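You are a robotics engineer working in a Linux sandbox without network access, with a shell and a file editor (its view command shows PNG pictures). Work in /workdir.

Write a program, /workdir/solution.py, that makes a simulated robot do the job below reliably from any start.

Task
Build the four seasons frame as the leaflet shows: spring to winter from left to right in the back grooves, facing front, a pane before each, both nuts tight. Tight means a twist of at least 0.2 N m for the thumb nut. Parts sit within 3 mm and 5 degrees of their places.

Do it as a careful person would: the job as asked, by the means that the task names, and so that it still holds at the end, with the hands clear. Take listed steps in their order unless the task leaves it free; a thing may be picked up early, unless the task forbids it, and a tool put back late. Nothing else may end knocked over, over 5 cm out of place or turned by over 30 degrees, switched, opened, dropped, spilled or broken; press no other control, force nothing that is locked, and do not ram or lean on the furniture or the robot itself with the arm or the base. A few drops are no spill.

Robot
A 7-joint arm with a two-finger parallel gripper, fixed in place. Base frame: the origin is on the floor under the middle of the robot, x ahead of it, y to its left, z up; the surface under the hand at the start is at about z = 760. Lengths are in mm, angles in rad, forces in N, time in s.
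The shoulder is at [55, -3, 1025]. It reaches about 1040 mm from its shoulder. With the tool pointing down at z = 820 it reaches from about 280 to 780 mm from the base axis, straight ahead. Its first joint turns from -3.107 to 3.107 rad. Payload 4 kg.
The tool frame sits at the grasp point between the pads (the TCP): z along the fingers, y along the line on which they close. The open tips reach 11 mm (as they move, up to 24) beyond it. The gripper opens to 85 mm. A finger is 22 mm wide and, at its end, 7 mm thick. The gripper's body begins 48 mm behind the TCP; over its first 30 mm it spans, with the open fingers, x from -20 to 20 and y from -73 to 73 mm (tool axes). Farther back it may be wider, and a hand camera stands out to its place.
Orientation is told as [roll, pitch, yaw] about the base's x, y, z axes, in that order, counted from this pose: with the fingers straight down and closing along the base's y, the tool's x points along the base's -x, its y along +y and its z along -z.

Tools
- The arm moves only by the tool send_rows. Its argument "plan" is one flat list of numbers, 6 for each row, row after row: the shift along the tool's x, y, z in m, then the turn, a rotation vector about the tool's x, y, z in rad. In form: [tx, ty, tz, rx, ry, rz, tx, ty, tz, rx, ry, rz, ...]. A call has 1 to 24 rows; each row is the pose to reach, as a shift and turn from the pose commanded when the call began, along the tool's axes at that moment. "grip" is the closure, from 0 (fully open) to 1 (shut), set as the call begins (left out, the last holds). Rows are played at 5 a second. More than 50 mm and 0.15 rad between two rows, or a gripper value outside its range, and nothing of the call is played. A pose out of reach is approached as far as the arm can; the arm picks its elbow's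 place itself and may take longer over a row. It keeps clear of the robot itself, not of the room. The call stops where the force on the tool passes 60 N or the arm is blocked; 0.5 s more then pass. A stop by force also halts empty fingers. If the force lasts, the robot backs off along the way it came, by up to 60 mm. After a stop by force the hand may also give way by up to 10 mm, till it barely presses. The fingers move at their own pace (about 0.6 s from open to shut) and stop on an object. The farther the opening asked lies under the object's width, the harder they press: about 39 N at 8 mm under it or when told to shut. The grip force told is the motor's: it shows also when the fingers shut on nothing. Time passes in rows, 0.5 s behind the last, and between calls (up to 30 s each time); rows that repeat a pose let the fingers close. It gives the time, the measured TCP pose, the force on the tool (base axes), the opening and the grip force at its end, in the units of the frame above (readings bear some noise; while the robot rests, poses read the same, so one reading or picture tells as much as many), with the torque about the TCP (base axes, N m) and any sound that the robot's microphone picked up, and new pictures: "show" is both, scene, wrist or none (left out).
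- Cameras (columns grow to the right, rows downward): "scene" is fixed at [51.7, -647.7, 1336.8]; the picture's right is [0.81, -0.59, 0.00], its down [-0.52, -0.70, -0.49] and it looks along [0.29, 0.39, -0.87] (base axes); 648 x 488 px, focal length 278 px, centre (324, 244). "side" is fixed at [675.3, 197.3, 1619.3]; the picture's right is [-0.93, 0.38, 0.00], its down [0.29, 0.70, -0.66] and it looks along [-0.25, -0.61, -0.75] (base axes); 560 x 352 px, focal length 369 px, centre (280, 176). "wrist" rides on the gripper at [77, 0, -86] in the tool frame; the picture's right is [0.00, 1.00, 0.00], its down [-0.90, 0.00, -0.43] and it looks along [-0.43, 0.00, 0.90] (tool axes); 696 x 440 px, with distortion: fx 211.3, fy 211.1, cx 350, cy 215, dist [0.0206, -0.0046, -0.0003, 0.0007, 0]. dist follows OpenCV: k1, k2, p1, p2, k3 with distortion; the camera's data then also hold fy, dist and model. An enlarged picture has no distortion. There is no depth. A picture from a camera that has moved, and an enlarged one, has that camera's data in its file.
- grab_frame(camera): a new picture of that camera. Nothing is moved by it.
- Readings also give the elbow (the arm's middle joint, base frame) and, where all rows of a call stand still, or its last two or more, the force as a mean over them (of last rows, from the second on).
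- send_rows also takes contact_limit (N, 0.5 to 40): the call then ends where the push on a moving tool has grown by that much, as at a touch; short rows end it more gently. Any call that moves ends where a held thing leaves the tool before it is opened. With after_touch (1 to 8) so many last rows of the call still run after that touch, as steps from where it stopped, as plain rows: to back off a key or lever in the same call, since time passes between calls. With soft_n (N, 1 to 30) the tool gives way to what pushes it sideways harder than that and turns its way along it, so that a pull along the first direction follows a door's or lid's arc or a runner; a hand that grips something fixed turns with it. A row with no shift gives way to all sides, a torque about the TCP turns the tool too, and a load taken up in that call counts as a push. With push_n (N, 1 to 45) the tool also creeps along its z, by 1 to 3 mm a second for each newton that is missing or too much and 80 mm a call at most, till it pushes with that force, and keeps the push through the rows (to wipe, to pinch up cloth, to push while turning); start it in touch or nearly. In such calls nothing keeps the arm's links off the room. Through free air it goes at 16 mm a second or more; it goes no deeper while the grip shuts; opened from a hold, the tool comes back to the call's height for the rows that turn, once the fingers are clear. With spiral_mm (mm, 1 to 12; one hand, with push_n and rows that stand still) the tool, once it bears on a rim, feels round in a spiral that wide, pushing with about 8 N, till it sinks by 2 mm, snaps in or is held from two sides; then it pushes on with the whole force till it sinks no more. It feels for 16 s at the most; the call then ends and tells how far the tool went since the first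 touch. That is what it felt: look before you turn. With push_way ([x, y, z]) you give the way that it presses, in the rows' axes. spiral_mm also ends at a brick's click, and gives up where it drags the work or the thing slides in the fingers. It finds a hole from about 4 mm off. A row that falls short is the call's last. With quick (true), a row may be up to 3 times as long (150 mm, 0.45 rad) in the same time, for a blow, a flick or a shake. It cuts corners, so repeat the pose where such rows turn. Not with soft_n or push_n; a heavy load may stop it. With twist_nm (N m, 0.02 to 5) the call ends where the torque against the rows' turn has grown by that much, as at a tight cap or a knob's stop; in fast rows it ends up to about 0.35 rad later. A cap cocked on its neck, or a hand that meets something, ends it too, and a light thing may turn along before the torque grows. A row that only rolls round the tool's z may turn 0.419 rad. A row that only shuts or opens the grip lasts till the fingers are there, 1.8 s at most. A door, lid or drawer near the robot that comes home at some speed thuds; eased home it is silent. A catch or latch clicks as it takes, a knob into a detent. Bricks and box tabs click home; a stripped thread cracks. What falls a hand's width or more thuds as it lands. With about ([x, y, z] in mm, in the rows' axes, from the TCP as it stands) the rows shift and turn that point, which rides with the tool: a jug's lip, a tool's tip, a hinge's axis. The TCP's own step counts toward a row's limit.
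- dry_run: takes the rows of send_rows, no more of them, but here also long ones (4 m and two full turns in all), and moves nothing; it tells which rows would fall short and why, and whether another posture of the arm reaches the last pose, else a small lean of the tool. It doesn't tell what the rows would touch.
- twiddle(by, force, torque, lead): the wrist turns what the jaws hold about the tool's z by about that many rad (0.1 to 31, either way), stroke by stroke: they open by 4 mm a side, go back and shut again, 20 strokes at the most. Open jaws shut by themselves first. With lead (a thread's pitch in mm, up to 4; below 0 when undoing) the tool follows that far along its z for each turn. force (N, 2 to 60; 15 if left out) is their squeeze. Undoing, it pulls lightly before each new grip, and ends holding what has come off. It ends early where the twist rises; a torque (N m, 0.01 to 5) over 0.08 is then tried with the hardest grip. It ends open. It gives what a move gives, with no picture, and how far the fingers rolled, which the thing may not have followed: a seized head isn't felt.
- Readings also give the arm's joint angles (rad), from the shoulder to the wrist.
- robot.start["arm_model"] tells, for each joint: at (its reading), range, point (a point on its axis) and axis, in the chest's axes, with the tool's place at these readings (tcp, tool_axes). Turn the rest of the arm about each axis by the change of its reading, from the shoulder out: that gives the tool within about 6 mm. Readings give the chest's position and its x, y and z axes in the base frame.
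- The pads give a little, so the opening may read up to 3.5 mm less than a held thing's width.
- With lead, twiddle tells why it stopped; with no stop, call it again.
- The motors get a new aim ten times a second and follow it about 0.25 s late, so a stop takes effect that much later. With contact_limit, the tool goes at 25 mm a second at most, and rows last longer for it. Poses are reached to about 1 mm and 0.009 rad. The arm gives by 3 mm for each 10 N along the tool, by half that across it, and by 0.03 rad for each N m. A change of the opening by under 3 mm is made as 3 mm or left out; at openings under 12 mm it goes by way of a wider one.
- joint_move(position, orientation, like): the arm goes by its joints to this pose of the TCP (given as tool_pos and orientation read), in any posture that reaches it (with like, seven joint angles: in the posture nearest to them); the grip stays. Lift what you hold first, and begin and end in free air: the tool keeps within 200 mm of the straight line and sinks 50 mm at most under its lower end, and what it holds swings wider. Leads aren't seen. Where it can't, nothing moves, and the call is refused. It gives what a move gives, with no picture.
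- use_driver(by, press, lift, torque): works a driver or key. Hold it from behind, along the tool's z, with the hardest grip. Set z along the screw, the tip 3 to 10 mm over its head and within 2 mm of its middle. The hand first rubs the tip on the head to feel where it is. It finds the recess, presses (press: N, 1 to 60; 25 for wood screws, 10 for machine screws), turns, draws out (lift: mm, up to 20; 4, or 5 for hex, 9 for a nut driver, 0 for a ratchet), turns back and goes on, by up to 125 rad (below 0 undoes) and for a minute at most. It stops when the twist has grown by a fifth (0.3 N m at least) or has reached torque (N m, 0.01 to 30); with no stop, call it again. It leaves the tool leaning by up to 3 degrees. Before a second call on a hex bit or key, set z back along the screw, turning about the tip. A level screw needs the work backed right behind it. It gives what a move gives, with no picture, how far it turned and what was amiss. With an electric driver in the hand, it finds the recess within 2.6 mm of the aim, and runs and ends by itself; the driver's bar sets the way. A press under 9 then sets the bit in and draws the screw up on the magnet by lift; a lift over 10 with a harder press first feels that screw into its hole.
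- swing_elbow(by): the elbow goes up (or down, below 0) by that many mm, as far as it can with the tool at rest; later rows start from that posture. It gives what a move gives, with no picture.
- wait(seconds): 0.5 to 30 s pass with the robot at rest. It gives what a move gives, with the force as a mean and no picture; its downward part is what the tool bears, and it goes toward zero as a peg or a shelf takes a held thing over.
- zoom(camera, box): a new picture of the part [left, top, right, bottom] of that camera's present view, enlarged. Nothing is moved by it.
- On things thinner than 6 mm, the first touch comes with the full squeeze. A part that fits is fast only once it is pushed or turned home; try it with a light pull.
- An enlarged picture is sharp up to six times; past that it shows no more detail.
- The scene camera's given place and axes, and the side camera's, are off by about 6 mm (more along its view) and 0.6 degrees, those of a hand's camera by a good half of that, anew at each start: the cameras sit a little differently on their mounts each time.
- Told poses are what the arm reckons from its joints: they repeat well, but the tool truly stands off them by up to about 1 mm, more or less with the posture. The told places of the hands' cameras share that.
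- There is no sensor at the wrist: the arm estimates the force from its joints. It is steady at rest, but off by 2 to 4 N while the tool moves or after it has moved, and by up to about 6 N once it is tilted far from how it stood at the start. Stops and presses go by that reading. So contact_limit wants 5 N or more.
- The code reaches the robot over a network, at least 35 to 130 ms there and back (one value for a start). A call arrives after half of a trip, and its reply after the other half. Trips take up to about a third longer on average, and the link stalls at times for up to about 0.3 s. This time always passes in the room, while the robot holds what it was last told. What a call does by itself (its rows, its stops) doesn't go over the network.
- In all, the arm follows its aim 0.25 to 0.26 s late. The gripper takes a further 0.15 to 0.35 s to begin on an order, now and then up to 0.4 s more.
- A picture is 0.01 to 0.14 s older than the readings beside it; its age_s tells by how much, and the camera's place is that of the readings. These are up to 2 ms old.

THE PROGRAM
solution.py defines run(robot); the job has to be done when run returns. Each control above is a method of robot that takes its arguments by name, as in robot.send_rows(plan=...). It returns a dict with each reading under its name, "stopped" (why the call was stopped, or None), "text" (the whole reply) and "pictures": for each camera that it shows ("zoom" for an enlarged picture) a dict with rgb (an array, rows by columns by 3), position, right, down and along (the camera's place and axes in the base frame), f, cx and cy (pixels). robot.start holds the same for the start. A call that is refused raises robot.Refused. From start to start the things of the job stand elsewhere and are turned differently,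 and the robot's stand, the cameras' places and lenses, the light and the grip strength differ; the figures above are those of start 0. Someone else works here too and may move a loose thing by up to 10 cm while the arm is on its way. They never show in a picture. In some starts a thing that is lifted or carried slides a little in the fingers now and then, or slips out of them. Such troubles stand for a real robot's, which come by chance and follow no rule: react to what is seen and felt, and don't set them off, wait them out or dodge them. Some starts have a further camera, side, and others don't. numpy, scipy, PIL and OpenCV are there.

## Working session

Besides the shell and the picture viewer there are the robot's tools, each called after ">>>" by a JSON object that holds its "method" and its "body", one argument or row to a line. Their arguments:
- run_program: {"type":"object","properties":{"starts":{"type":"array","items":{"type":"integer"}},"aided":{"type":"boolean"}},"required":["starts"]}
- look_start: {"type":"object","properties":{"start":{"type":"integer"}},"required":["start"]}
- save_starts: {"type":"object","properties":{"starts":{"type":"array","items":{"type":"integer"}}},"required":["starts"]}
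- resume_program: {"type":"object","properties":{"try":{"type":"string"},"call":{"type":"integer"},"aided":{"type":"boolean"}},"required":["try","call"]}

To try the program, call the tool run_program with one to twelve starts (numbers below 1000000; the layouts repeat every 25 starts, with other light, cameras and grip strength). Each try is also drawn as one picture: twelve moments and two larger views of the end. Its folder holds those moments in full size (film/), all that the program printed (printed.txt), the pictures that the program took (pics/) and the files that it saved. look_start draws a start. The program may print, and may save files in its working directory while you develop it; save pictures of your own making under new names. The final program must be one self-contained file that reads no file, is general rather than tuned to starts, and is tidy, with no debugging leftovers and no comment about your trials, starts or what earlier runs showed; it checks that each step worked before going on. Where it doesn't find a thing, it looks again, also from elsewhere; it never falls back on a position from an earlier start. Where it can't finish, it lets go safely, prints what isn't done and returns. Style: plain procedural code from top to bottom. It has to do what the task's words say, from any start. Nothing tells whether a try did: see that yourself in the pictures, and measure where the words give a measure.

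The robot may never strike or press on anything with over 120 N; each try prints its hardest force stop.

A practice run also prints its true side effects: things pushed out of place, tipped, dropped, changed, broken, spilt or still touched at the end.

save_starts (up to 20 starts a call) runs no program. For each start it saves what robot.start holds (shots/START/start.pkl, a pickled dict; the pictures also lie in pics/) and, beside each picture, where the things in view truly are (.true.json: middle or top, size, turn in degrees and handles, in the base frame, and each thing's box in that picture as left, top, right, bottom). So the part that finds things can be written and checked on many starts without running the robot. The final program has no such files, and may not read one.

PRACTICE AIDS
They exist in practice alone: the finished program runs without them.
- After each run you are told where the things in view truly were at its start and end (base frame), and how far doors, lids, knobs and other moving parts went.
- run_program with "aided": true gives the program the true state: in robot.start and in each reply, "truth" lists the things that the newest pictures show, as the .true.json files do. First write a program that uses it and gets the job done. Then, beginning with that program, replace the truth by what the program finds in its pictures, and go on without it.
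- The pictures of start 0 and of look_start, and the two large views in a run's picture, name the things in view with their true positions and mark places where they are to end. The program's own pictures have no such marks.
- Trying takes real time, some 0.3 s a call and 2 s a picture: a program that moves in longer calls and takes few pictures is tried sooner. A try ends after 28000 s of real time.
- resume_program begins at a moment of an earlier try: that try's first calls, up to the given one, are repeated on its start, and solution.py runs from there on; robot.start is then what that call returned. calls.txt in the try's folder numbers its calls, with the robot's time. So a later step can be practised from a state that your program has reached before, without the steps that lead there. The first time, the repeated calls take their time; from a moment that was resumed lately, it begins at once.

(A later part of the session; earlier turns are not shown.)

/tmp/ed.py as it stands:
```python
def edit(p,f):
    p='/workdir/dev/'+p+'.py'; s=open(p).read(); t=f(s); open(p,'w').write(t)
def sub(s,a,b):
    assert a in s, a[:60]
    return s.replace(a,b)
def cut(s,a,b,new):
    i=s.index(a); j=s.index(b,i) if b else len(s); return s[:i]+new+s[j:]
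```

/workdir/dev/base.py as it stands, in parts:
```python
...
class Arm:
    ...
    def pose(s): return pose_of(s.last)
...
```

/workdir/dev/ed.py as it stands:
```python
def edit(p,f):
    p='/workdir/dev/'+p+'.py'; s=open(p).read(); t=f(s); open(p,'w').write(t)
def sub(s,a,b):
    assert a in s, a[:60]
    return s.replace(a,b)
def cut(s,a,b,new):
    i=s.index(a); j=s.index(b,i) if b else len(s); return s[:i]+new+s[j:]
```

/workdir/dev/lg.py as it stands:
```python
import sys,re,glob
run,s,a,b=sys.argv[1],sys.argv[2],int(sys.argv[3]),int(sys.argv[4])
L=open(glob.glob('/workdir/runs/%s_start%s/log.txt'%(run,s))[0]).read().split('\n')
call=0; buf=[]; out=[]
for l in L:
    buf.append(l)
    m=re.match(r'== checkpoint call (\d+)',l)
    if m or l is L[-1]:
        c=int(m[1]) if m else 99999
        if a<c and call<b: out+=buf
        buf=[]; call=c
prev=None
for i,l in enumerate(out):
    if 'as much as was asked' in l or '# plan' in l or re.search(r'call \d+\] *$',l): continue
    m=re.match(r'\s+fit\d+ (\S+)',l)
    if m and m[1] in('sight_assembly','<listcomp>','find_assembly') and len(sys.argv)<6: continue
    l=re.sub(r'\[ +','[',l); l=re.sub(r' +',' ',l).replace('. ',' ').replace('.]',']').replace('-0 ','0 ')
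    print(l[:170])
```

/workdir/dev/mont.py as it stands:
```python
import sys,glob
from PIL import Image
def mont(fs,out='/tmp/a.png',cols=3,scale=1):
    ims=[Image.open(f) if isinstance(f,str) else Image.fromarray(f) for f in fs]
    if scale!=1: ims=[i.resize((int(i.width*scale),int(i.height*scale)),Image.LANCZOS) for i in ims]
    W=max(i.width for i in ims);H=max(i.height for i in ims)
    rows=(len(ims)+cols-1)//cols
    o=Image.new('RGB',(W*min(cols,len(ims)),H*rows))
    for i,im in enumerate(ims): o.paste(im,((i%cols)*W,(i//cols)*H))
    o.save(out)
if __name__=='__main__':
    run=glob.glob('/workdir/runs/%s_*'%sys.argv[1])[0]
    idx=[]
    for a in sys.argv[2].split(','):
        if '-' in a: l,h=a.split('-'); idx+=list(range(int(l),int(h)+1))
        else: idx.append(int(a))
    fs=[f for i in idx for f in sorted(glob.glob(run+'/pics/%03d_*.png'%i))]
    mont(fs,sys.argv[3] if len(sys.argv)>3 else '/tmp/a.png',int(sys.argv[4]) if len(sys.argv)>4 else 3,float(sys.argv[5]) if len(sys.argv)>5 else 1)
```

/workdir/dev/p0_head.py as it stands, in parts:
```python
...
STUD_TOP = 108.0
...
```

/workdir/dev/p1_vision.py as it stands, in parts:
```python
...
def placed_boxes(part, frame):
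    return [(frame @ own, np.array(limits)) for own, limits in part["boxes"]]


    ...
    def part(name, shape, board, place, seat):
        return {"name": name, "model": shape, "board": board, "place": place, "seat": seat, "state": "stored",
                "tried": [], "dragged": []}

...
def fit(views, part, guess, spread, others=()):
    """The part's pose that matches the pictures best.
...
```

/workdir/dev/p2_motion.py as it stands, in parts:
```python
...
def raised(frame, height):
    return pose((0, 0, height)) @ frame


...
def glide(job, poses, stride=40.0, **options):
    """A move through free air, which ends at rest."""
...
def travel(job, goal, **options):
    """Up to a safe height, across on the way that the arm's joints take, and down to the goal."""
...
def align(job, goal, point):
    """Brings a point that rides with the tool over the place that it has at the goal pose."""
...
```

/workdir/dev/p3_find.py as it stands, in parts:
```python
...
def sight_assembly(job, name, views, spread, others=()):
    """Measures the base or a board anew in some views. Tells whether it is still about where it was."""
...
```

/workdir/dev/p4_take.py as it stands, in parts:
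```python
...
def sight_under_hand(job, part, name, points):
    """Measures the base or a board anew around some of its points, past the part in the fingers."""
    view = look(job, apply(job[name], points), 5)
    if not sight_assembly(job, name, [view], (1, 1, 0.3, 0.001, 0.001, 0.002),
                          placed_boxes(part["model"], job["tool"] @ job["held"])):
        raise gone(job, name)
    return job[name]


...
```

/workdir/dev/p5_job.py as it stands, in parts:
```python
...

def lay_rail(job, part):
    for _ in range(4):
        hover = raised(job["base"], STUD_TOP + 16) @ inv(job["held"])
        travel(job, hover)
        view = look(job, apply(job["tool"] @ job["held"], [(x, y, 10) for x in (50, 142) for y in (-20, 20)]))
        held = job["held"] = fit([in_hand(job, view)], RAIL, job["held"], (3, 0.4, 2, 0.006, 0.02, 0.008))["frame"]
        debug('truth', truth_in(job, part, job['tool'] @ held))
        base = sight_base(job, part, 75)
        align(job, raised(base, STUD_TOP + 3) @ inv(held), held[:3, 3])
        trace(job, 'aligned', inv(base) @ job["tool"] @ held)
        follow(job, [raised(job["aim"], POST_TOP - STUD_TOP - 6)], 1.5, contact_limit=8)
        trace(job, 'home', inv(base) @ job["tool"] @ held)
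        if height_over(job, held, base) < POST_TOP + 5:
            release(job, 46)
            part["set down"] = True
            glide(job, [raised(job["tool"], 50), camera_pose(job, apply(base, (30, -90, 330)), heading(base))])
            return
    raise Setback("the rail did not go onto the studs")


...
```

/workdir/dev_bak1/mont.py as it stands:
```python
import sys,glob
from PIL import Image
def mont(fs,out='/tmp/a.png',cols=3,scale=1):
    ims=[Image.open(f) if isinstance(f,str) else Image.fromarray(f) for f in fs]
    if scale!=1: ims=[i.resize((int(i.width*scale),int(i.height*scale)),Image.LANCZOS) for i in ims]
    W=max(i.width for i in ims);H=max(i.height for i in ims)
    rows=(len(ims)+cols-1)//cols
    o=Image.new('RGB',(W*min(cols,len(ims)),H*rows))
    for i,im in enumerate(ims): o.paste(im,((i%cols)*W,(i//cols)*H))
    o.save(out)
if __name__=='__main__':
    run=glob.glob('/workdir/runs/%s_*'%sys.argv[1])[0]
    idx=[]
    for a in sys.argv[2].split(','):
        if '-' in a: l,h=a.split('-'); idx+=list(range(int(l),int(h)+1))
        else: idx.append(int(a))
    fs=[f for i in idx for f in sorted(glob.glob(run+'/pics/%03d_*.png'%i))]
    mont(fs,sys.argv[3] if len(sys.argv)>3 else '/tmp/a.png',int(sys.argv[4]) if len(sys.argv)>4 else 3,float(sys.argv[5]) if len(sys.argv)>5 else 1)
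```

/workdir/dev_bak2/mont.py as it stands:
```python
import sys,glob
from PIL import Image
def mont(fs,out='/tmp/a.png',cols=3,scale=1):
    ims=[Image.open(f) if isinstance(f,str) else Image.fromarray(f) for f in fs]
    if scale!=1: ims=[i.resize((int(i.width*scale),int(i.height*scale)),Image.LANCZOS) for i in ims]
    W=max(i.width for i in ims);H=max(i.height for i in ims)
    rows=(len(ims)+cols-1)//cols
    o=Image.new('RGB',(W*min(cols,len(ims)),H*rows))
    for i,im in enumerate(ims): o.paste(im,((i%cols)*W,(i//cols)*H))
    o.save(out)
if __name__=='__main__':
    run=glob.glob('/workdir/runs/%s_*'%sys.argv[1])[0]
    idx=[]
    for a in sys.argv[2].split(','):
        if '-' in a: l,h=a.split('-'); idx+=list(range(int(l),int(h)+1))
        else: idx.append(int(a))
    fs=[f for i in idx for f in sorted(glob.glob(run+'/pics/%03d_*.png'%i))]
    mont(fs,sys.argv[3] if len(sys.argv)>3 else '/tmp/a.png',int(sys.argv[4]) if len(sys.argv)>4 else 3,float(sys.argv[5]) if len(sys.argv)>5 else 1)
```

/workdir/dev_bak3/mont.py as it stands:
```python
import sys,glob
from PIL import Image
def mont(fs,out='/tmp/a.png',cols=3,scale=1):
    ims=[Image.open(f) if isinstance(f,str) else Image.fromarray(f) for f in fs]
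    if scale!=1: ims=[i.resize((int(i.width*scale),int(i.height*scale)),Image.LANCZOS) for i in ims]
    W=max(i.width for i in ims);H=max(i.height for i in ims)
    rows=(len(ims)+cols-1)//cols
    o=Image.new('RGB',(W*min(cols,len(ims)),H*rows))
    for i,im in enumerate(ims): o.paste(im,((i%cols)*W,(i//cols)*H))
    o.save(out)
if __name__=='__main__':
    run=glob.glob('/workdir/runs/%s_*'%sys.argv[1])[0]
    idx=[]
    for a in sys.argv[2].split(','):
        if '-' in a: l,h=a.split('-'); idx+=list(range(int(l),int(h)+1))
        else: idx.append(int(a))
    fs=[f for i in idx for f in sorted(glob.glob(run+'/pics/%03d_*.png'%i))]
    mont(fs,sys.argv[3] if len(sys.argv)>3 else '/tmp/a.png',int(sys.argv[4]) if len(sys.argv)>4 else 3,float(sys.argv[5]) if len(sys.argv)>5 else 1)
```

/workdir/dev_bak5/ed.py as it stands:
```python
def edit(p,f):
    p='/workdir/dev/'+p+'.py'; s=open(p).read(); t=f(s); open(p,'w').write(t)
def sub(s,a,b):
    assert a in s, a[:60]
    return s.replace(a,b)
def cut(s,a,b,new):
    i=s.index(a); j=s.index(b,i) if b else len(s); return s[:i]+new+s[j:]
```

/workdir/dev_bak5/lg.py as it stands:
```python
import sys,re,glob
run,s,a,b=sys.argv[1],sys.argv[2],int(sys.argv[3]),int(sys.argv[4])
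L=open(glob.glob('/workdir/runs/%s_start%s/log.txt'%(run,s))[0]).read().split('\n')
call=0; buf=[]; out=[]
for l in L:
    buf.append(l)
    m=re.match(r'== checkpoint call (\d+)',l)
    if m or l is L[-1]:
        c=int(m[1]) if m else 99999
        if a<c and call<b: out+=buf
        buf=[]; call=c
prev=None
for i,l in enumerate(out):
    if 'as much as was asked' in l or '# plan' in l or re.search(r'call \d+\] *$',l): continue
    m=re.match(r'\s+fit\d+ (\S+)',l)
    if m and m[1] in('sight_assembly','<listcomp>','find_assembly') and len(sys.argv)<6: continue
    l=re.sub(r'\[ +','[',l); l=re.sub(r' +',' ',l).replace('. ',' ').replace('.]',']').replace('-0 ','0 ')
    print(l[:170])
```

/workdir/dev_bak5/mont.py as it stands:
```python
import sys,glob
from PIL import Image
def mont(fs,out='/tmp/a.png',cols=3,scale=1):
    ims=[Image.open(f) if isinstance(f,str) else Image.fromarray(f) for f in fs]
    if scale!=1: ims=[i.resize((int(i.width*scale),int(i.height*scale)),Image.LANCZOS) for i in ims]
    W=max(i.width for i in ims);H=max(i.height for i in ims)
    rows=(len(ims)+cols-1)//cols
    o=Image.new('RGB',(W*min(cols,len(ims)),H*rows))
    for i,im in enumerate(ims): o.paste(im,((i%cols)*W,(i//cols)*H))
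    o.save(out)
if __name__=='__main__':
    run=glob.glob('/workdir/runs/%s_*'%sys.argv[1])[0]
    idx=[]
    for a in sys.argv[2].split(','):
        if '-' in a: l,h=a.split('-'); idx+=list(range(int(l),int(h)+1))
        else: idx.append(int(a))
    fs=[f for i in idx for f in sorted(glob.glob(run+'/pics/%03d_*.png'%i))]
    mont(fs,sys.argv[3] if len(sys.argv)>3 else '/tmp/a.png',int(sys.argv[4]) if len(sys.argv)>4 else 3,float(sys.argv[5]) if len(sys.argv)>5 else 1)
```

View /tmp/a.png

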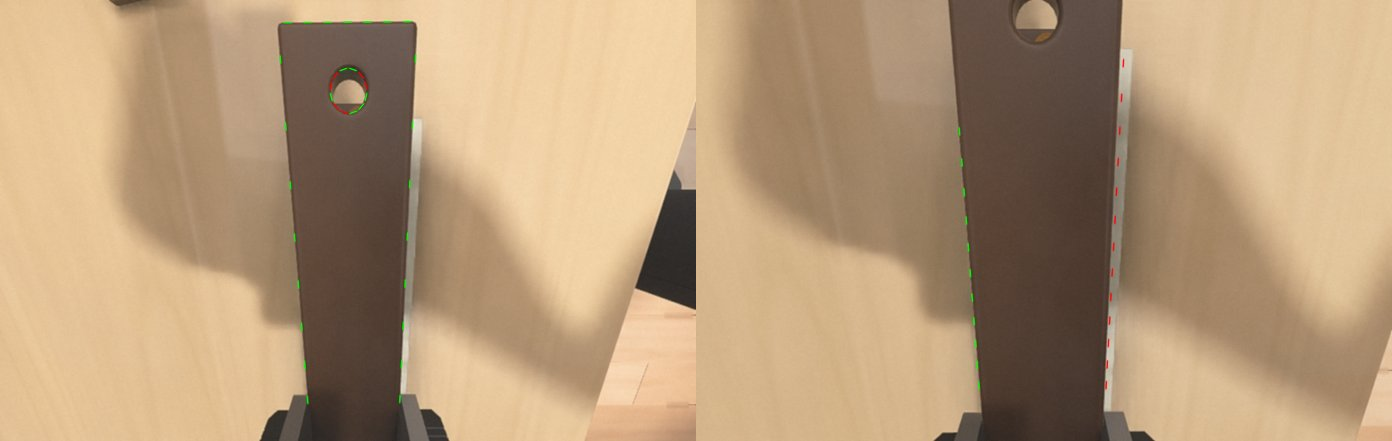

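```bash
cd /workdir && cat > /tmp/e.py <<'E'
exec(open('/workdir/dev/ed.py').read())
def f(s):
    s=sub(s,'''        hover = raised(job["base"], STUD_TOP + 16) @ inv(job["held"])
        travel(job, hover)
''','''        travel(job, job["base"] @ pose((0, -70, STUD_TOP + 22)) @ inv(job["held"]))
''')
    s=sub(s,'def lay_rail(job, part):\n','def lay_rail(job, part):\n    """Measures the rail and the base with the rail held aside, where it hides nothing, and lowers it onto the studs."""\n')
    s=sub(s,'''        align(job, raised(base, STUD_TOP + 3)''','''        glide(job, [raised(base, STUD_TOP + 16) @ inv(held)], 20)
        align(job, raised(base, STUD_TOP + 3)''')
    return s
edit('p5_job',f)
def f(s):
    s=sub(s,'''    if not sight_assembly(job, name, [view], (1, 1, 0.3, 0.001, 0.001, 0.002),
                          placed_boxes(part["model"], job["tool"] @ job["held"])):
''','''    cover = [(frame, limits + (-1.5, 1.5)) for frame, limits in placed_boxes(part["model"], job["tool"] @ job["held"])]
    if not sight_assembly(job, name, [view], (1, 1, 0.3, 0.001, 0.001, 0.002), cover):
''')
    return s
edit('p4_take',f)
E
python3 /tmp/e.py; python3 dev/lg.py 026 110 231 400 | grep -vE 'ranked|likeness|sight_loose|measure_held|# touch' | cut -c1-150; python3 dev/lg.py 026 114 252 400 | grep -vE 'ranked|likeness|sight_loose|measure_held|# touch' | cut -c1-150
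```

```text
 fit062 sight_stored q=0.71 n=32 [623.5 -244.1 767.8] yaw -136.0 lean 0.1 d [0 0.1 -0.2 0.1 0 -0.2]
 gripped t=334 [0 0 77.7 180 0 0.3] F [-1.2, -1.1, 1.3] w 2.8
! drop 5 picture 0.4 [229]
Setback: a picture slipped out of the fingers [231]
== checkpoint call 234 t 343.1 bbbbblssssssss
 # 0.8 [582 -229 777]
 # 0.76 [582 -229 782]
 # 0.75 [582 -228 780]
 # 0.73 [582 -229 778]
 # 0.69 [583 -228 781]
 # 0.63 [581 -229 785]
 # 0.6 [584 -226 773]
 # 0.58 [582 -229 774]
 # found picture ('spring picture', array([0.4, -0.2, -0.2]), 135.0, 90)
 # drag [[0.0, 0.0, -1.0], [-223.5, -16.6, 24.8]] [-30 0 0]
 pressed t=370 [0.9 -0.2 -2.7 0 0.4 0 ] F [1.6, -1.5, 2.5] w 0.0
 dragged t=372 [11.2 -26.5 -2.5 -0.2 0.3 0.1] F [-1.1, -3.3, 3.5] w 0.0
== checkpoint call 250 t 372.4 bbbbblssssssss
 # 0.67 [583 -227 780]
 # 0.64 [583 -226 782]
 # 0.6 [582 -226 781]
 # 0.57 [584 -225 776]
 # 0.56 [581 -228 782]
 # 0.55 [581 -228 784]
 # 0.52 [583 -225 784]
 # 0.52 [583 -227 774]
 # found picture ('spring picture', array([0.6, -0.4, -1.1]), 134.0, 90)
 # drag [[0.0, 0.0, -1.0], [-225.8, -17.7, 24.9]] [30 0 0]
 pressed t=397 [1 0.3 -2.4 -0.3 0.1 0.2] F [0.1, -1.5, 3.3] w 0.0
 dragged t=400 [-23.2 19.8 -0.2 -0.2 -0.1 0.2] F [-0.1, -0.7, -0.4] w 0.0
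== checkpoint call 266 t 399.5 bbbbblssssssss
 # 0.76 [582 -229 780]
 # 0.65 [584 -226 775]
 # 0.63 [580 -229 782]
 # 0.63 [580 -228 783]
 # 0.6 [580 -228 784]
 # 0.59 [581 -227 786]
 # 0.57 [583 -229 783]
 # 0.56 [580 -228 781]
 # found picture ('spring picture', array([0.4, 1.1, -0.7]), 133.0, 90)
 # drag [[0.0, 0.0, -1.0], [-223.2, -17.7, 23.6]] [30 0 0]
 pressed t=424 [0.5 0.2 -3.6 0.1 0.2 0.1] F [0.0, -0.1, 4.2] w 0.0
 dragged t=426 [-22.9 19.5 -1.3 0.1 0.2 0.1] F [-1.3, 0.0, -0.5] w 0.0
== checkpoint call 282 t 426.5 bbbbblssssssss
 # 0.69 [581 -229 776]
 # 0.67 [579 -232 780]
 # 0.65 [578 -231 782]
 # 0.6 [581 -229 777]
 # 0.57 [580 -229 776]
 # 0.54 [579 -232 778]
 # 0.53 [583 -230 772]
 # 0.53 [582 -230 782]
 # found picture ('spring picture', array([0 , -0.1, -0.6]), 132.0, 90)
 # drag [[0.0, 0.0, -1.0], [-220.9, -16.9, 24.8]] [-30 0 0]
 pressed t=450 [0.4 0.1 -2.8 -0.2 0.1 -0.1] F [1.2, 0.1, 3.4] w 0.0
 dragged t=453 [11 -27 -2.9 -0.3 0 -0.1] F [-0.6, -2.8, 4.7] w 0.0
== checkpoint call 298 t 452.7 bbbbblssssssss
 # 0.71 [579 -229 781]
 # 0.69 [580 -228 777]
 # 0.6 [580 -229 781]
 # 0.58 [579 -229 778]
 # 0.55 [580 -226 784]
 # 0.55 [583 -226 777]
 # 0.54 [581 -229 773]
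 # 0.54 [581 -228 772]
 # found picture ('spring picture', array([0.7, -0.6, -0.8]), 133.0, 90)
 # drag [[0.0, 0.0, -1.0], [-222.8, -17.5, 25.0]] [-30 0 0]
 pressed t=478 [0.7 -0.1 -3 0 0 -0.1] F [0.5, -1.7, 3.4] w 0.0
 dragged t=480 [-4.3 -29.6 -2.8 -0.1 0 -0.1] F [-0.6, -3.8, 3.9] w 0.0
== checkpoint call 314 t 480.1 bbbbblssssssss
 # untwist [-1.644, 0.18, -0.909, 2.009, -0.028, 0.604, 0.4] 483.6
 [486 s, call 318] out of reach, approached as far as the arm can: row 1
 # swung [-1.721, 0.079, -0.929, 1.871, -0.147, 0.819, 0.494] 485.8
 # 0.71 [581 -228 781]
 # 0.68 [581 -228 779]
 # 0.63 [581 -227 777]
 # 0.56 [581 -226 782]
 # 0.55 [580 -227 784]
 # 0.54 [581 -229 774]
 # 0.54 [582 -226 774]
 # 0.53 [580 -227 775]
 # found picture ('spring picture', array([0 , -0.2, -0.7]), 134.0, 90)
 # drag [[0.0, 0.0, -1.0], [-223.9, -18.2, 24.9]] [30 0 0]
 pressed t=512 [0.3 0.3 -1.1 -0.2 0.1 -0.3] F [-0.1, -0.9, 2.3] w 0.0
 dragged t=514 [-27.4 5 -0.4 -0.1 0.3 -0.4] F [1.6, 0.5, 3.6] w 0.0
== checkpoint call 333 t 514.3 bbbbblssssssss
 # 0.72 [578 -229 779]
 # 0.63 [578 -229 778]
 # 0.59 [579 -228 775]
 # 0.57 [577 -228 784]
 # 0.54 [579 -227 775]
 # 0.52 [578 -228 777]
 # 0.49 [576 -231 781]
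 # 0.48 [579 -227 771]
 # found picture ('spring picture', array([0 , -0.7, -0.5]), 136.0, 89)
 # drag [[0.0, 0.0, -1.0], [-221.1, -19.4, 25.4]] [-30 0 0]
 pressed t=542 [0.2 0.6 -0.8 -0.2 -0.2 0.2] F [1.4, -1.2, 2.4] w 0.0
 dragged t=544 [28 -3.9 -0.3 -0.2 -0.1 0.2] F [-0.9, -4.5, 4.5] w 0.0
== checkpoint call 349 t 543.7 bbbbblssssssss
Stopped: gave up on a picture
Not done: picture, picture, pane, pane, pane, pane, rail, nut, nut
ALL DONE

 fit067 sight_stored q=0.69 n=31 [568.9 -370.1 767.9] yaw -137.2 lean 0.0 d [-0.1 0.1 -0.1 0 0 -0.1]
 gripped t=380 [0.6 -0.6 77 -179.9 0.1 -0.1] F [0.8, -1.4, 0.4] w 2.8
! drop 6 picture 0.8 [250]
Setback: a picture slipped out of the fingers [252]
== checkpoint call 255 t 389.6 bbbbbblsssssss
 # 0.66 [399 -513 777]
 # 0.62 [397 -511 772]
 # 0.57 [397 -513 777]
 # 0.53 [572 -348 809]
 # 0.52 [555 -355 823]
 # 0.5 [567 -354 809]
 # 0.49 [393 -524 799]
 # 0.45 [515 -307 831]
 # found picture ('autumn picture', array([0.5, 0.6, 0.2]), 135.0, 90)
 # drag [[0.0, 0.0, -1.0], [5.5, 53.9, 19.0]] [0 60 0]
 pressed t=417 [0.1 -0.3 -3.9 -0.1 0.1 -0.3] F [0.1, 1.4, 2.7] w 0.0
 dragged t=421 [59.8 -3.4 -1.1 -0.1 0 -0.3] F [-0.1, -0.6, -0.5] w 0.0
== checkpoint call 271 t 421.0 bbbbbblsssssss
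 # 0.92 [397 -512 773]
 # 0.86 [397 -513 772]
 # 0.86 [397 -511 771]
 # 0.75 [398 -513 776]
 # 0.74 [397 -510 778]
 # 0.72 [399 -510 770]
 # 0.71 [398 -511 778]
 # 0.7 [399 -513 779]
 # found picture ('autumn picture', array([-0.1, 0.7, 0.6]), 135.0, 90)
 # drag [[0.0, 0.0, -1.0], [5.3, 53.6, 19.4]] [-30 52 0]
 pressed t=447 [0.8 0 -3.6 0 -0.1 -0.1] F [1.8, -0.4, 2.9] w 0.0
 dragged t=450 [50.4 -33.5 -1.5 0 -0.1 -0.1] F [0.5, -1.1, 0.3] w 0.0
== checkpoint call 287 t 450.1 bbbbbblsssssss
 # 0.91 [398 -512 774]
 # 0.82 [398 -512 776]
 # 0.77 [397 -511 769]
 # 0.74 [397 -512 778]
 # 0.73 [396 -511 771]
 # 0.71 [397 -512 770]
 # 0.71 [402 -509 776]
 # 0.71 [397 -511 772]
 # found picture ('autumn picture', array([0.4, 0.3, 0.3]), 135.0, 90)
 # drag [[0.0, 0.0, -1.0], [5.4, 53.7, 18.8]] [30 52 0]
 pressed t=476 [0.8 -0.3 -4.1 0 0.1 0 ] F [0.5, 0.6, 2.3] w 0.0
 dragged t=479 [52.9 27 -1.7 0 0 0 ] F [-0.5, -0.2, -1.0] w 0.0
== checkpoint call 303 t 479.1 bbbbbblsssssss
 # 0.9 [397 -512 773]
 # 0.83 [397 -513 771]
 # 0.77 [396 -512 778]
 # 0.74 [396 -512 779]
 # 0.73 [400 -509 773]
 # 0.65 [402 -510 776]
 # 0.64 [398 -513 773]
 # 0.61 [396 -511 780]
 # found picture ('autumn picture', array([0 , 0.7, 0.6]), 135.0, 90)
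 # drag [[0.0, 0.0, -1.0], [5.2, 53.5, 19.3]] [-87 50 0]
 pressed t=504 [0.3 0.1 -3.6 -0.1 0.1 0.1] F [0.7, -2.0, 2.7] w 0.0
 dragged t=510 [44.3 -89 -0.6 -0.1 -0.1 -0.3] F [-0.2, 0.5, -0.4] w 0.0
== checkpoint call 320 t 510.5 bbbbbblsssssss
 # 0.8 [397 -511 775]
 # 0.7 [397 -513 771]
 # 0.69 [398 -511 780]
 # 0.66 [398 -512 772]
 # 0.64 [398 -512 779]
 # 0.62 [398 -514 767]
 # 0.61 [397 -510 775]
 # 0.6 [396 -514 769]
 # found picture ('autumn picture', array([0.9, 0.5, -0.5]), 135.0, 90)
 # drag [[0.0, 0.0, -1.0], [5.5, 53.6, 18.8]] [87 50 0]
 pressed t=536 [0.8 -0.4 -4.2 -0.1 0 0.1] F [0.0, -1.1, 2.4] w 0.0
 dragged t=543 [54.6 83.7 -2.1 0 -0.1 0.1] F [0.3, 1.0, -0.6] w 0.0
== checkpoint call 337 t 542.8 bbbbbblsssssss
 # 0.93 [397 -512 775]
 # 0.86 [397 -512 772]
 # 0.79 [396 -511 772]
 # 0.74 [397 -511 780]
 # 0.72 [400 -509 769]
 # 0.7 [396 -511 771]
 # 0.68 [399 -510 779]
 # 0.66 [398 -513 778]
 # found picture ('autumn picture', array([0 , 0.4, 0.1]), 135.0, 90)
 # drag [[0.0, 0.0, -1.0], [5.7, 53.4, 19.0]] [0 60 0]
 pressed t=569 [0.6 -0.3 -3.8 0 0.4 0.1] F [1.5, -1.8, 1.6] w 0.0
 dragged t=572 [59.6 -3.8 -1 0.1 0.2 0.1] F [0.7, 0.6, -0.2] w 0.0
== checkpoint call 353 t 572.2 bbbbbblsssssss
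 # 0.93 [397 -512 775]
 # 0.89 [397 -512 773]
 # 0.8 [397 -511 779]
 # 0.78 [398 -513 777]
 # 0.73 [398 -512 768]
 # 0.72 [397 -510 777]
 # 0.68 [399 -511 773]
 # 0.68 [399 -512 772]
 # found picture ('autumn picture', array([0.5, 0.6, -0.6]), 135.0, 90)
 # drag [[0.0, 0.0, -1.0], [5.7, 53.1, 19.0]] [-87 50 0]
 pressed t=598 [0.6 0.3 -4 0 0.1 -0.1] F [-0.7, 1.2, 1.1] w 0.0
 dragged t=604 [44.8 -89.4 -2 0.1 0 -0.1] F [0.4, 0.9, -1.3] w 0.0
== checkpoint call 370 t 603.8 bbbbbblsssssss
Stopped: gave up on a picture
Not done: picture, pane, pane, pane, pane, rail, nut, nut
ALL DONE
```

```bash
cd /workdir && sed -i "s/if 'as much as was asked' in l or/if re.match(r' *# [01]\\\\.\\\\d+ \\\\[',l) or 'as much as was asked' in l or/" dev/lg.py; python3 dev/lg.py 026 226 164 400 | grep -vE 'ranked|likeness|sight_loose|measure_held|# touch' | cut -c1-150;  python3 - <<'E'
import sys,re; sys.path.insert(0,'dev')
from mont import mont
fs=[]
for s,c in ((110,234),(114,255),(226,167)):
    L=open('runs/026_start%d/log.txt'%s).read().split('== checkpoint call %d '%c)[1]
    n=re.findall(r'fit(\d+) sight_loose',L)[0]
    fs+=['runs/026_start%d/fit%s_%d.jpg'%(s,n,k) for k in (0,2)]
mont(fs[::2]+fs[1::2],'/tmp/a.png',3,0.75)
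E
```

```text
 fit060 sight_stored q=0.71 n=31 [517.8 -297.2 767.8] yaw -136.6 lean 0.3 d [0 0.1 -0.2 0.3 0 -0.2]
 gripped t=249 [-0.1 -0.5 77 -179.7 0 0 ] F [-0.5, -0.8, 0.0] w 2.9
! drop 4 picture 0.7 [162]
Setback: a picture slipped out of the fingers [164]
== checkpoint call 167 t 258.5 bbbblsssssssss
 # found picture ('winter picture', array([-0.6, -0.8, 0.8]), -135.0, 52)
 # regrasp 3 tool z [0.6 0 -0.8] rest [[0.0, 0.0, 1.0], [95.1, 4.8, 60.0]] [-0.26 0 -0.97]
 [286 s, call 180] heard: thud
 missed t=289 [-0.3 -0.1 0.5 0 -0.2 -0.1] F [1.0, 0.6, 0.0] w 0.0
Setback: the fingers did not get round a picture [182]
== checkpoint call 185 t 292.9 bbbblsssssssss
 # found picture ('winter picture', array([-0.4, -0.5, -0.7]), 165.0, 90)
 # regrasp 56.0 tool z [0 0 -1] rest [[1.0, -0.3, 0.0], [-9.4, 12.7, 89.5]] [0 0 -1]
 gripped t=325 [71.8 -0.1 18.5 -69.2 -69.2 69.4] F [0.2, 0.4, 1.3] w 55.9
 # truth ('winter picture', array([-0.2, 0.7, 0.3]), 118.0, 90)
 down t=342 [-0.6 -1.1 -0.4 0 0.1 -0.3] F [-0.4, -0.2, 0.5] w 55.9
== checkpoint call 216 t 345.7 bbbblsssssssss
 # found picture ('winter picture', array([-0.6, 0.4, -0.4]), 118.0, 90)
 # regrasp 56.0 tool z [-0.83 0.25 -0.5 ] rest [[0.0, 0.0, 1.0], [95.1, 4.8, 60.0]] [0 0.5 -0.87]
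 gripped t=366 [-28.6 0.5 62.8 -110.1 110.4 -30 ] F [-0.9, 1.3, -0.7] w 55.9
 # truth ('winter picture', array([0.7, 0.5, -0.6]), -135.0, 180)
 aligned t=384 [26.8 -0.3 3.2 0 8.3 0.1] F [1.0, 0.1, 0.2] w 55.9
 dipped t=385 [26.2 -0.9 -4.9 -0.1 8.2 0.1] F [1.3, 0.0, -0.3] w 55.9
 slid t=387 [28.2 -0.4 -4 -0.4 8.3 -0.2] F [2.6, 3.1, 0.3] w 55.9
 upright t=389 [28.4 -0.4 -7.1 -0.1 -0.3 -0.2] F [1.6, 0.3, -0.3] w 55.9
 home t=390 [-0.4 -0.5 61.3 -0.1 -0.3 -0.1] F [0.6, 1.0, 1.8] w 55.9
== checkpoint call 243 t 393.7 bbbblsssssssss
 # found picture ('winter picture', array([0.9, 0.1, 0 ]), -135.0, 180)
 gripped t=410 [-1.1 -0.2 77.1 -180 0.1 -0.5] F [-1.5, 0.3, -0.9] w 2.9
 # truth ('winter picture', array([-1 , 0 , -0.7]), 45.0, 180)
 aligned t=430 [27 0.2 3.8 0.3 7.9 -0.1] F [0.3, 0.1, -0.1] w 2.9
 dipped t=431 [26.4 -0.2 -4.3 -0.2 8.1 0.1] F [-0.3, -0.7, -1.1] w 2.9
 slid t=433 [27.7 -0.1 -3.7 -0.2 8.5 0.2] F [2.5, 2.9, -0.8] w 2.9
 upright t=435 [28.2 -0.9 -6.7 -0.2 0.1 -0.1] F [0.8, 0.0, 0.6] w 2.9
 home t=439 [0.2 -0.5 0.3 -0.3 0.2 -0.1] F [-1.2, 0.6, 5.9] w 2.9
 fit096 looks_seated q=0.87 n=30 [299.3 -542.3 779.3] yaw -135.0 lean 0.2 d [0 -0.3 -0.7 0.2 0.1 -0.1]
 # seated [-0.001 -0.278 -0.733 0.003 0.001 -0.002] ('winter picture', array([-0.7, -1.4, 0 ]), 45.0, 180) 0.0
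== checkpoint call 273 t 444.0 bbbblsssssssss
 # found picture ('winter picture', array([0.8, -1.2, 0 ]), 45.0, 180)
 # regrasp 3 tool z [0 0 -1] rest [[0.5, 0.0, -0.9], [-22.5, -100.0, 54.1]] [0.52 0 -0.85]
 gripped t=463 [-0.1 0 -1.1 -0.2 0 0 ] F [-0.2, -0.3, -0.5] w 2.9
 # truth ('winter picture', array([0 , 0.3, 0.1]), 135.0, 149)
 down t=482 [0 -1.2 -0.5 -0.3 0.2 -0.1] F [0.5, 1.1, 1.1] w 2.9
 [485 s, call 296] heard: thud
== checkpoint call 297 t 486.7 bbbblsssssssss
 # untwist [-1.866, 0.175, -0.908, 2.004, 0.161, 0.593, -0.012] 509.8
 [515 s, call 312] out of reach, approached as far as the arm can: row 1
 # swung [-1.951, 0.08, -0.941, 1.864, 0.007, 0.792, 0.129] 515.4
 # found picture ('winter picture', array([0.9, 0.6, -0.5]), 135.0, 90)
 # regrasp 56.0 tool z [0 0 -1] rest [[1.0, -0.3, 0.0], [-9.4, 12.7, 89.5]] [0 0 -1]
 gripped t=536 [-14.4 0.5 18.7 69.1 69.3 69.3] F [-0.8, 0.7, 3.3] w 55.9
 # truth ('winter picture', array([0.5, -0.9, 0 ]), 118.0, 90)
 down t=552 [-0.3 0.1 -0.6 0 0.2 -0.1] F [0.3, -0.4, 0.9] w 55.9
== checkpoint call 337 t 555.6 bbbblsssssssss
 # found picture ('winter picture', array([0.9, -0.8, -0.2]), 118.0, 90)
 # regrasp 56.0 tool z [-0.83 0.26 -0.5 ] rest [[0.0, 0.0, 1.0], [95.1, 4.8, 60.0]] [0 0.5 -0.87]
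 gripped t=576 [-28.6 -0.3 63.5 110.2 110.5 29.7] F [1.2, -0.1, -0.7] w 55.9
 # truth ('winter picture', array([-0.7, -1.1, -1 ]), -134.0, 0)
 aligned t=593 [27.2 0.2 3 -0.3 8.2 0 ] F [0.4, -0.5, -0.6] w 55.9
 dipped t=595 [26.4 -0.7 -4.4 -0.3 8.2 0 ] F [-0.1, 0.7, -0.8] w 55.9
 slid t=596 [28 -0.2 -4.3 -0.4 8.6 0.1] F [1.9, 3.1, 0.0] w 55.9
 upright t=598 [28.6 -0.8 -6.9 -0.2 0 0 ] F [1.1, 0.5, 0.1] w 55.9
 home t=600 [0.2 -0.6 61.4 -0.1 -0.1 0.1] F [0.5, 0.8, 2.2] w 55.9
== checkpoint call 364 t 603.4 bbbblsssssssss
Stopped: gave up on a picture
Not done: picture, picture, picture, pane, pane, pane, pane, rail, nut, nut
ALL DONE
```

View /tmp/a.png

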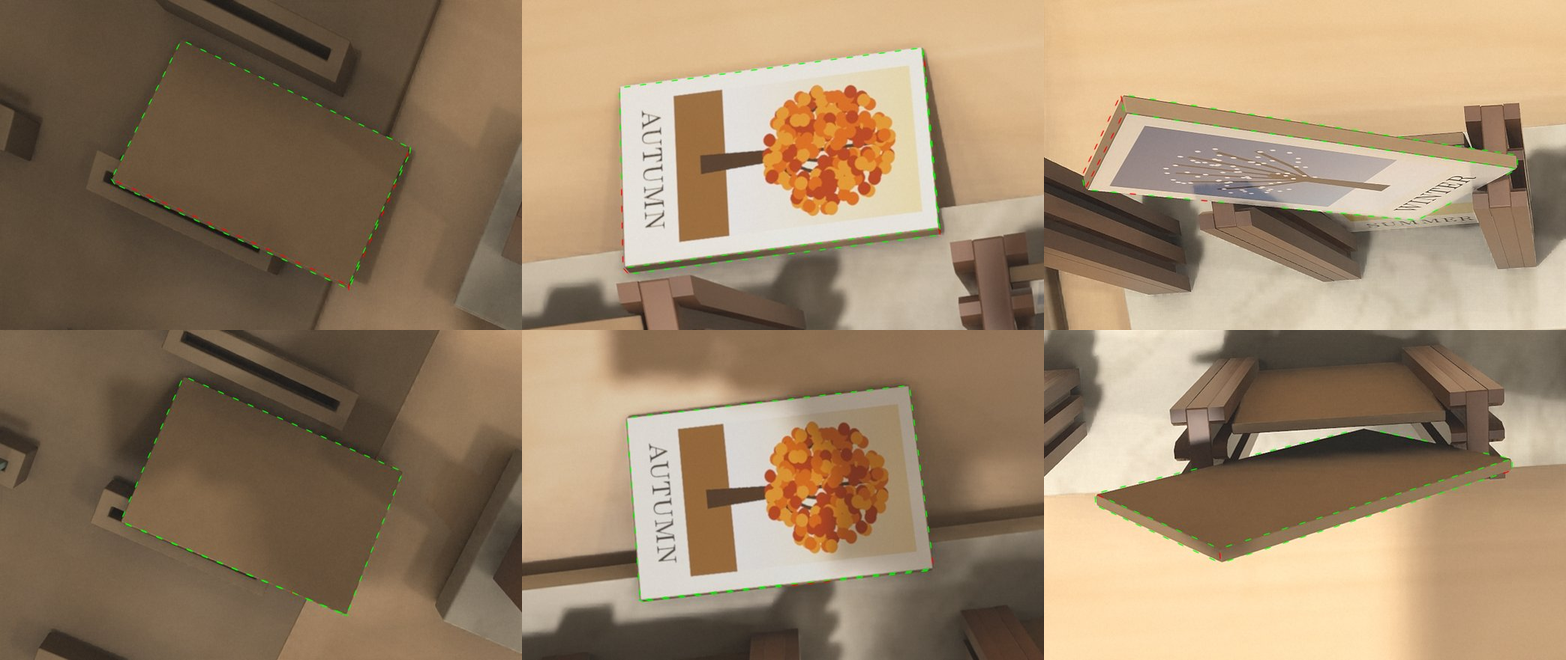

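```bash
cd /workdir; python3 dev/lg.py 026 218 583 625 | grep -vE 'ranked|likeness|sight_loose|measure_held|# touch' | cut -c1-150 | head -12; for s in 208 218 223 229; do echo == $s; python3 dev/lg.py 026 $s 0 1000 | grep -E '# found|# regrasp|# drag|Setback|# nut lean|untwist|keeps its|# short' | cut -c1-125 | head -32; done
```

```text
 fit182 nut_height q=0.12 n=84 [419.9 -344.7 897.9] yaw -135.0 lean 0.0 d [0.1 0.3 2.9 0 0 0 ]
 # nut height 9.934532779752317
 # spots [([-76.0, -692.0], 0.3), ([98.0, -516.0], 0.2), ([321.0, -486.0], 0.19), ([251.0, -519.0], 0.12)]
 # matches [(0.13, 180), (0.13, 0), (0.04, 85), (0.05, 103)]
 fit183 match_nut 1.3s False q=0.01 n=49 [-76.3 -691.7 773 ] yaw 0.0 lean 0.0 d [0 0 0 0 0 0]
 # matches [(0.17, 0), (0.16, 180), (0.4, 104), (0.36, 76)]
 fit184 match_nut 1.2s True q=0.40 n=63 [93.6 -520.2 773.7] yaw -56.3 lean 103.6 d [-4.1 -4 0.7 74.5 -72.1 1.6]
 # matches [(0.13, 180), (0.13, 0), (0.2, 104), (0.18, 76)]
 fit185 match_nut 2.3s False q=0.01 n=96 [97.9 -515.6 775.2] yaw 0.0 lean 0.0 d [0 0 0 0 0 0]
 # spots [([348.0, -370.0], 0.84), ([281.0, -500.0], 0.7), ([158.0, -493.0], 0.34), ([-42.0, -694.0], 0.28)]
 # matches [(0.72, 0), (0.52, 180)]
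 fit186 match_nut 0.1s True q=0.62 n=40 [341 -381 792.7] yaw -0.0 lean 0.0 d [1.3 -2.5 3.7 0 0 0 ]
== 208
 # untwist [2.286, -0.824, 1.491, 1.419, 0.836, 1.733, 2.482] 0.0
Setback: a post slipped out of the fingers [55]
 # found post ('frame post', array([-1.3, -0.1, 0.3]), -134.0, 0)
Setback: a picture slipped out of the fingers [152]
 # found picture ('winter picture', array([0.5, 0.5, 0.4]), 41.0, 107)
 # regrasp 56.0 tool z [-0.01 -0.3 -0.95] rest [[1.0, -0.3, 0.0], [-9.4, 12.7, 89.5]] [0 0 -1]
 # found picture ('winter picture', array([0.7, 0.7, 0 ]), -63.0, 90)
 # regrasp 56.0 tool z [-0.67 0.22 -0.71] rest [[0.0, 0.0, 1.0], [95.1, 4.8, 60.0]] [0 0.71 -0.71]
 # found picture ('winter picture', array([0.2, -0.6, 0 ]), 45.0, 0)
Setback: a pane slipped out of the fingers [386]
 # found pane ('clear pane', array([-1 , -0.5, 0.1]), 130.0, 90)
 # drag [[0.0, 0.0, -1.0], [-89.3, 66.6, 7.3]] [30 52 0]
 # found pane ('clear pane', array([0.9, 0.6, -0.1]), 130.0, 90)
 # regrasp 56.0 tool z [0 0 -1] rest [[1.0, -0.3, 0.0], [-9.4, 12.7, 89.5]] [0 0 -1]
 # found pane ('clear pane', array([-0.6, 1.1, 0.2]), -62.0, 90)
 # regrasp 56.0 tool z [0.83 -0.26 -0.5 ] rest [[0.0, 0.0, 1.0], [-95.1, -4.8, 60.0]] [0 0.5 -0.87]
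 # found pane ('clear pane', array([-0.2, 0.8, 0 ]), -136.0, 0)
 # nut lean 0 [112.2 -516.4 775.1] ('thumb nut', array([0.8, -0.6, -1.1]), -139.0, 0)
 # nut lean 0 [158.7 -475.2 775.1] ('thumb nut', array([0.2, -0.8, -1.1]), -139.0, 0)
Setback: a nut slipped out of the fingers [519]
 # nut lean 180 [278.2 -387.8 766.4] ('thumb nut', array([0.8, 0.2, 0.4]), 18.0, 180)
 # nut lean 90 [197.7 -628.3 781 ] ('thumb nut', array([0.5, -0.9, 0.7]), -130.0, 90)
 # nut lean 0 [195.8 -622.4 774.6] ('thumb nut', array([0.2, -0.6, -0.6]), -168.0, 0)
== 218
Setback: a post slipped out of the fingers [29]
 # found post ('frame post', array([0.7, 0.5, 0.4]), -95.0, 90)
 # regrasp 24 tool z [-0.35 0.34 -0.87] rest [[0.0, 0.0, 1.0], [-80.0, -85.0, -20.0]] [0.75 0.43 -0.5 ]
 # found post ('frame post', array([-0.3, -0.3, 0.8]), -105.0, 0)
Setback: a picture slipped out of the fingers [173]
 # untwist [-1.902, -0.223, -1.052, 2.206, -0.286, 0.62, 0.133] 287.0
 # found picture ('winter picture', array([0 , -0.5, -0.5]), -161.0, 90)
 # regrasp 56.0 tool z [0 0 -1] rest [[1.0, -0.3, 0.0], [-9.4, 12.7, 89.5]] [0 0 -1]
 # found picture ('winter picture', array([-1 , 0.8, 0.3]), 118.0, 90)
 # regrasp 56.0 tool z [-0.68 0.21 -0.71] rest [[0.0, 0.0, 1.0], [95.1, 4.8, 60.0]] [0 0.71 -0.71]
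 # found picture ('winter picture', array([-0.6, 0.6, 0 ]), -135.0, 180)
 # regrasp 3 tool z [0 0 -1] rest [[0.5, 0.0, -0.9], [-22.5, -100.0, 54.1]] [0.52 0 -0.85]
 # found picture ('winter picture', array([1.1, 0.6, 0.3]), 135.0, 90)
 # regrasp 56.0 tool z [0 0 -1] rest [[1.0, -0.3, 0.0], [-9.4, 12.7, 89.5]] [0 0 -1]
 # found picture ('winter picture', array([1.3, -1.2, 0.7]), 118.0, 90)
 # regrasp 56.0 tool z [-0.68 0.21 -0.71] rest [[0.0, 0.0, 1.0], [95.1, 4.8, 60.0]] [0 0.71 -0.71]
 # untwist [-2.025, 1.206, -1.192, 1.295, 0.288, 1.243, 1.583] 511.9
 # found picture ('winter picture', array([-0.5, -0.5, 0 ]), -135.0, 0)
Setback: a rail slipped out of the fingers [499]
 # found rail ('top rail', array([0 , 1 , 1.1]), -135.0, 4)
 # nut lean 0 [21.5 -575.7 773.8] ('thumb nut', array([-0.5, 0.7, 0.2]), -133.0, 0)
Setback: a nut slipped out of the fingers [540]
 # nut lean 0 [168 -553.2 765.7] ('thumb nut', array([0 , 0.2, 0.3]), -134.0, 0)
 # nut lean 0 [68.1 -507.1 773.9] ('thumb nut', array([-0.1, 0.1, 0.1]), -31.0, 0)
Setback: a nut slipped out of the fingers [580]
 # nut lean 0 [341.2 -380.2 785.4] ('thumb nut', array([-0.2, 0.2, 0.6]), -88.0, 0)
Setback: a thumb nut is no longer where it was [602]
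 # nut lean 0 [341.5 -380.4 786 ] ('thumb nut', array([-0.5, 0.4, 0 ]), -88.0, 0)
Setback: a thumb nut is no longer where it was [624]
 # nut lean 0 [341.4 -380.4 785.8] ('thumb nut', array([-0.4, 0.4, 0.2]), -88.0, 0)
Setback: a thumb nut is no longer where it was [646]
 # nut lean 0 [341.4 -380.4 786 ] ('thumb nut', array([-0.4, 0.4, 0 ]), -88.0, 0)
== 223
Setback: a post slipped out of the fingers [29]
 # found post ('frame post', array([3.8, 6.6, -0.2]), -137.0, 94)
 # regrasp 14 tool z [-0.25 0.61 -0.76] rest [[0.0, 0.0, 1.0], [-80.0, -85.0, -20.0]] [-0.71 0 -0.71]
 # found post ('frame post', array([1.2, 0.4, 0 ]), 52.0, 180)
 # regrasp 14 tool z [0.06 -0.5 -0.87] rest [[-1.0, 0.0, -0.0], [58.0, -100.0, -8.0]] [-0.87 0 -0.5 ]
Setback: a post slipped out of the fingers [87]
 # untwist [-2.327, -0.206, -1.56, 2.094, -0.55, 0.688, 0.672] 158.5
 # found post ('frame post', array([-0.9, -0.3, -0.3]), -73.0, 90)
 # regrasp 24 tool z [0.49 0.04 -0.87] rest [[0.0, 0.0, 1.0], [-80.0, -85.0, -20.0]] [-0.87 0 -0.5 ]
 # found post ('frame post', array([0.9, 0 , 1 ]), -135.0, 0)
 # nut lean 0 [208.6 -407.7 774.8] ('thumb nut', array([0.4, -1.3, -0.8]), 23.0, 0)
 # nut lean 0 [239 -359.3 774.5] ('thumb nut', array([0 , -1.7, -0.5]), -138.0, 0)
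== 229
Setback: a post slipped out of the fingers [76]
 # found post ('frame post', array([0.6, 0.1, -0.1]), 44.0, 90)
 # regrasp 24 tool z [0 0 -1] rest [[1.0, 0.0, 0.0], [-58.0, -100.0, -13.0]] [0 0 -1]
 # found post ('frame post', array([0 , 0.1, -0.2]), -16.0, 90)
 # regrasp 24 tool z [-0.5 0 -0.87] rest [[0.0, 0.0, 1.0], [-80.0, -85.0, -20.0]] [0.87 0 -0.5 ]
 # found post ('frame post', array([-0.5, 0.3, -0.1]), -135.0, 0)
Setback: a picture slipped out of the fingers [199]
 # found picture ('winter picture', array([-0.6, -0.7, -0.3]), -126.0, 90)
 # regrasp 56.0 tool z [-0.01 0 -1 ] rest [[1.0, -0.3, 0.0], [-9.4, 12.7, 89.5]] [0 0 -1]
 # found picture ('winter picture', array([-0.3, 0.1, 0.2]), 118.0, 90)
 # regrasp 56.0 tool z [-0.83 0.25 -0.5 ] rest [[0.0, 0.0, 1.0], [95.1, 4.8, 60.0]] [0 0.5 -0.87]
 # found picture ('winter picture', array([0.4, 0.5, 0.1]), -135.0, 180)
 # regrasp 3 tool z [0 0 -1] rest [[0.5, -0.0, -0.9], [-22.5, -100.0, 54.1]] [0.52 0 -0.85]
 # found picture ('winter picture', array([0.7, 0.5, -0.4]), 134.0, 90)
 # regrasp 56.0 tool z [0 0 -1] rest [[1.0, -0.3, 0.0], [-9.4, 12.7, 89.5]] [0 0 -1]
 # found picture ('winter picture', array([0.2, -0.2, 0.9]), 118.0, 90)
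 # regrasp 56.0 tool z [-0.83 0.26 -0.5 ] rest [[0.0, 0.0, 1.0], [95.1, 4.8, 60.0]] [0 0.5 -0.87]
 # found picture ('winter picture', array([0.1, -0.1, -0.2]), -135.0, 0)
Setback: a picture slipped out of the fingers [361]
 # untwist [-1.709, 0.271, -0.906, 1.922, 0.129, 0.632, 0.239] 574.1
 # found picture ('spring picture', array([0.3, -0.7, 0.1]), -128.0, 90)
 # regrasp 56.0 tool z [0 0 -1] rest [[1.0, -0.3, 0.0], [-9.4, 12.7, 89.5]] [0 0 -1]
 # found picture ('spring picture', array([0.2, 0.1, 0.3]), -62.0, 90)
 # regrasp 56.0 tool z [-0.83 0.26 -0.5 ] rest [[0.0, 0.0, 1.0], [-95.1, 4.8, 60.0]] [0 0.5 -0.87]
 # found picture ('spring picture', array([-0.5, 0.6, -0.1]), 45.0, 0)
Setback: a pane slipped out of the fingers [489]
 # found pane ('clear pane', array([0.7, 0 , 0 ]), -133.0, 0)
 # nut lean 0 [89.7 -589.3 775 ] ('thumb nut', array([-0.7, 0.3, -1 ]), -132.0, 0)
Setback: a thumb nut is no longer where it was [628]
 # nut lean 0 [149.6 -668.2 774.6] ('thumb nut', array([-0.6, 0.2, -0.6]), -134.0, 0)
 # nut lean 0 [152.2 -539.1 774.4] ('thumb nut', array([-0.2, 0.1, -0.4]), 10.0, 0)
Setback: a nut slipped out of the fingers [667]
```

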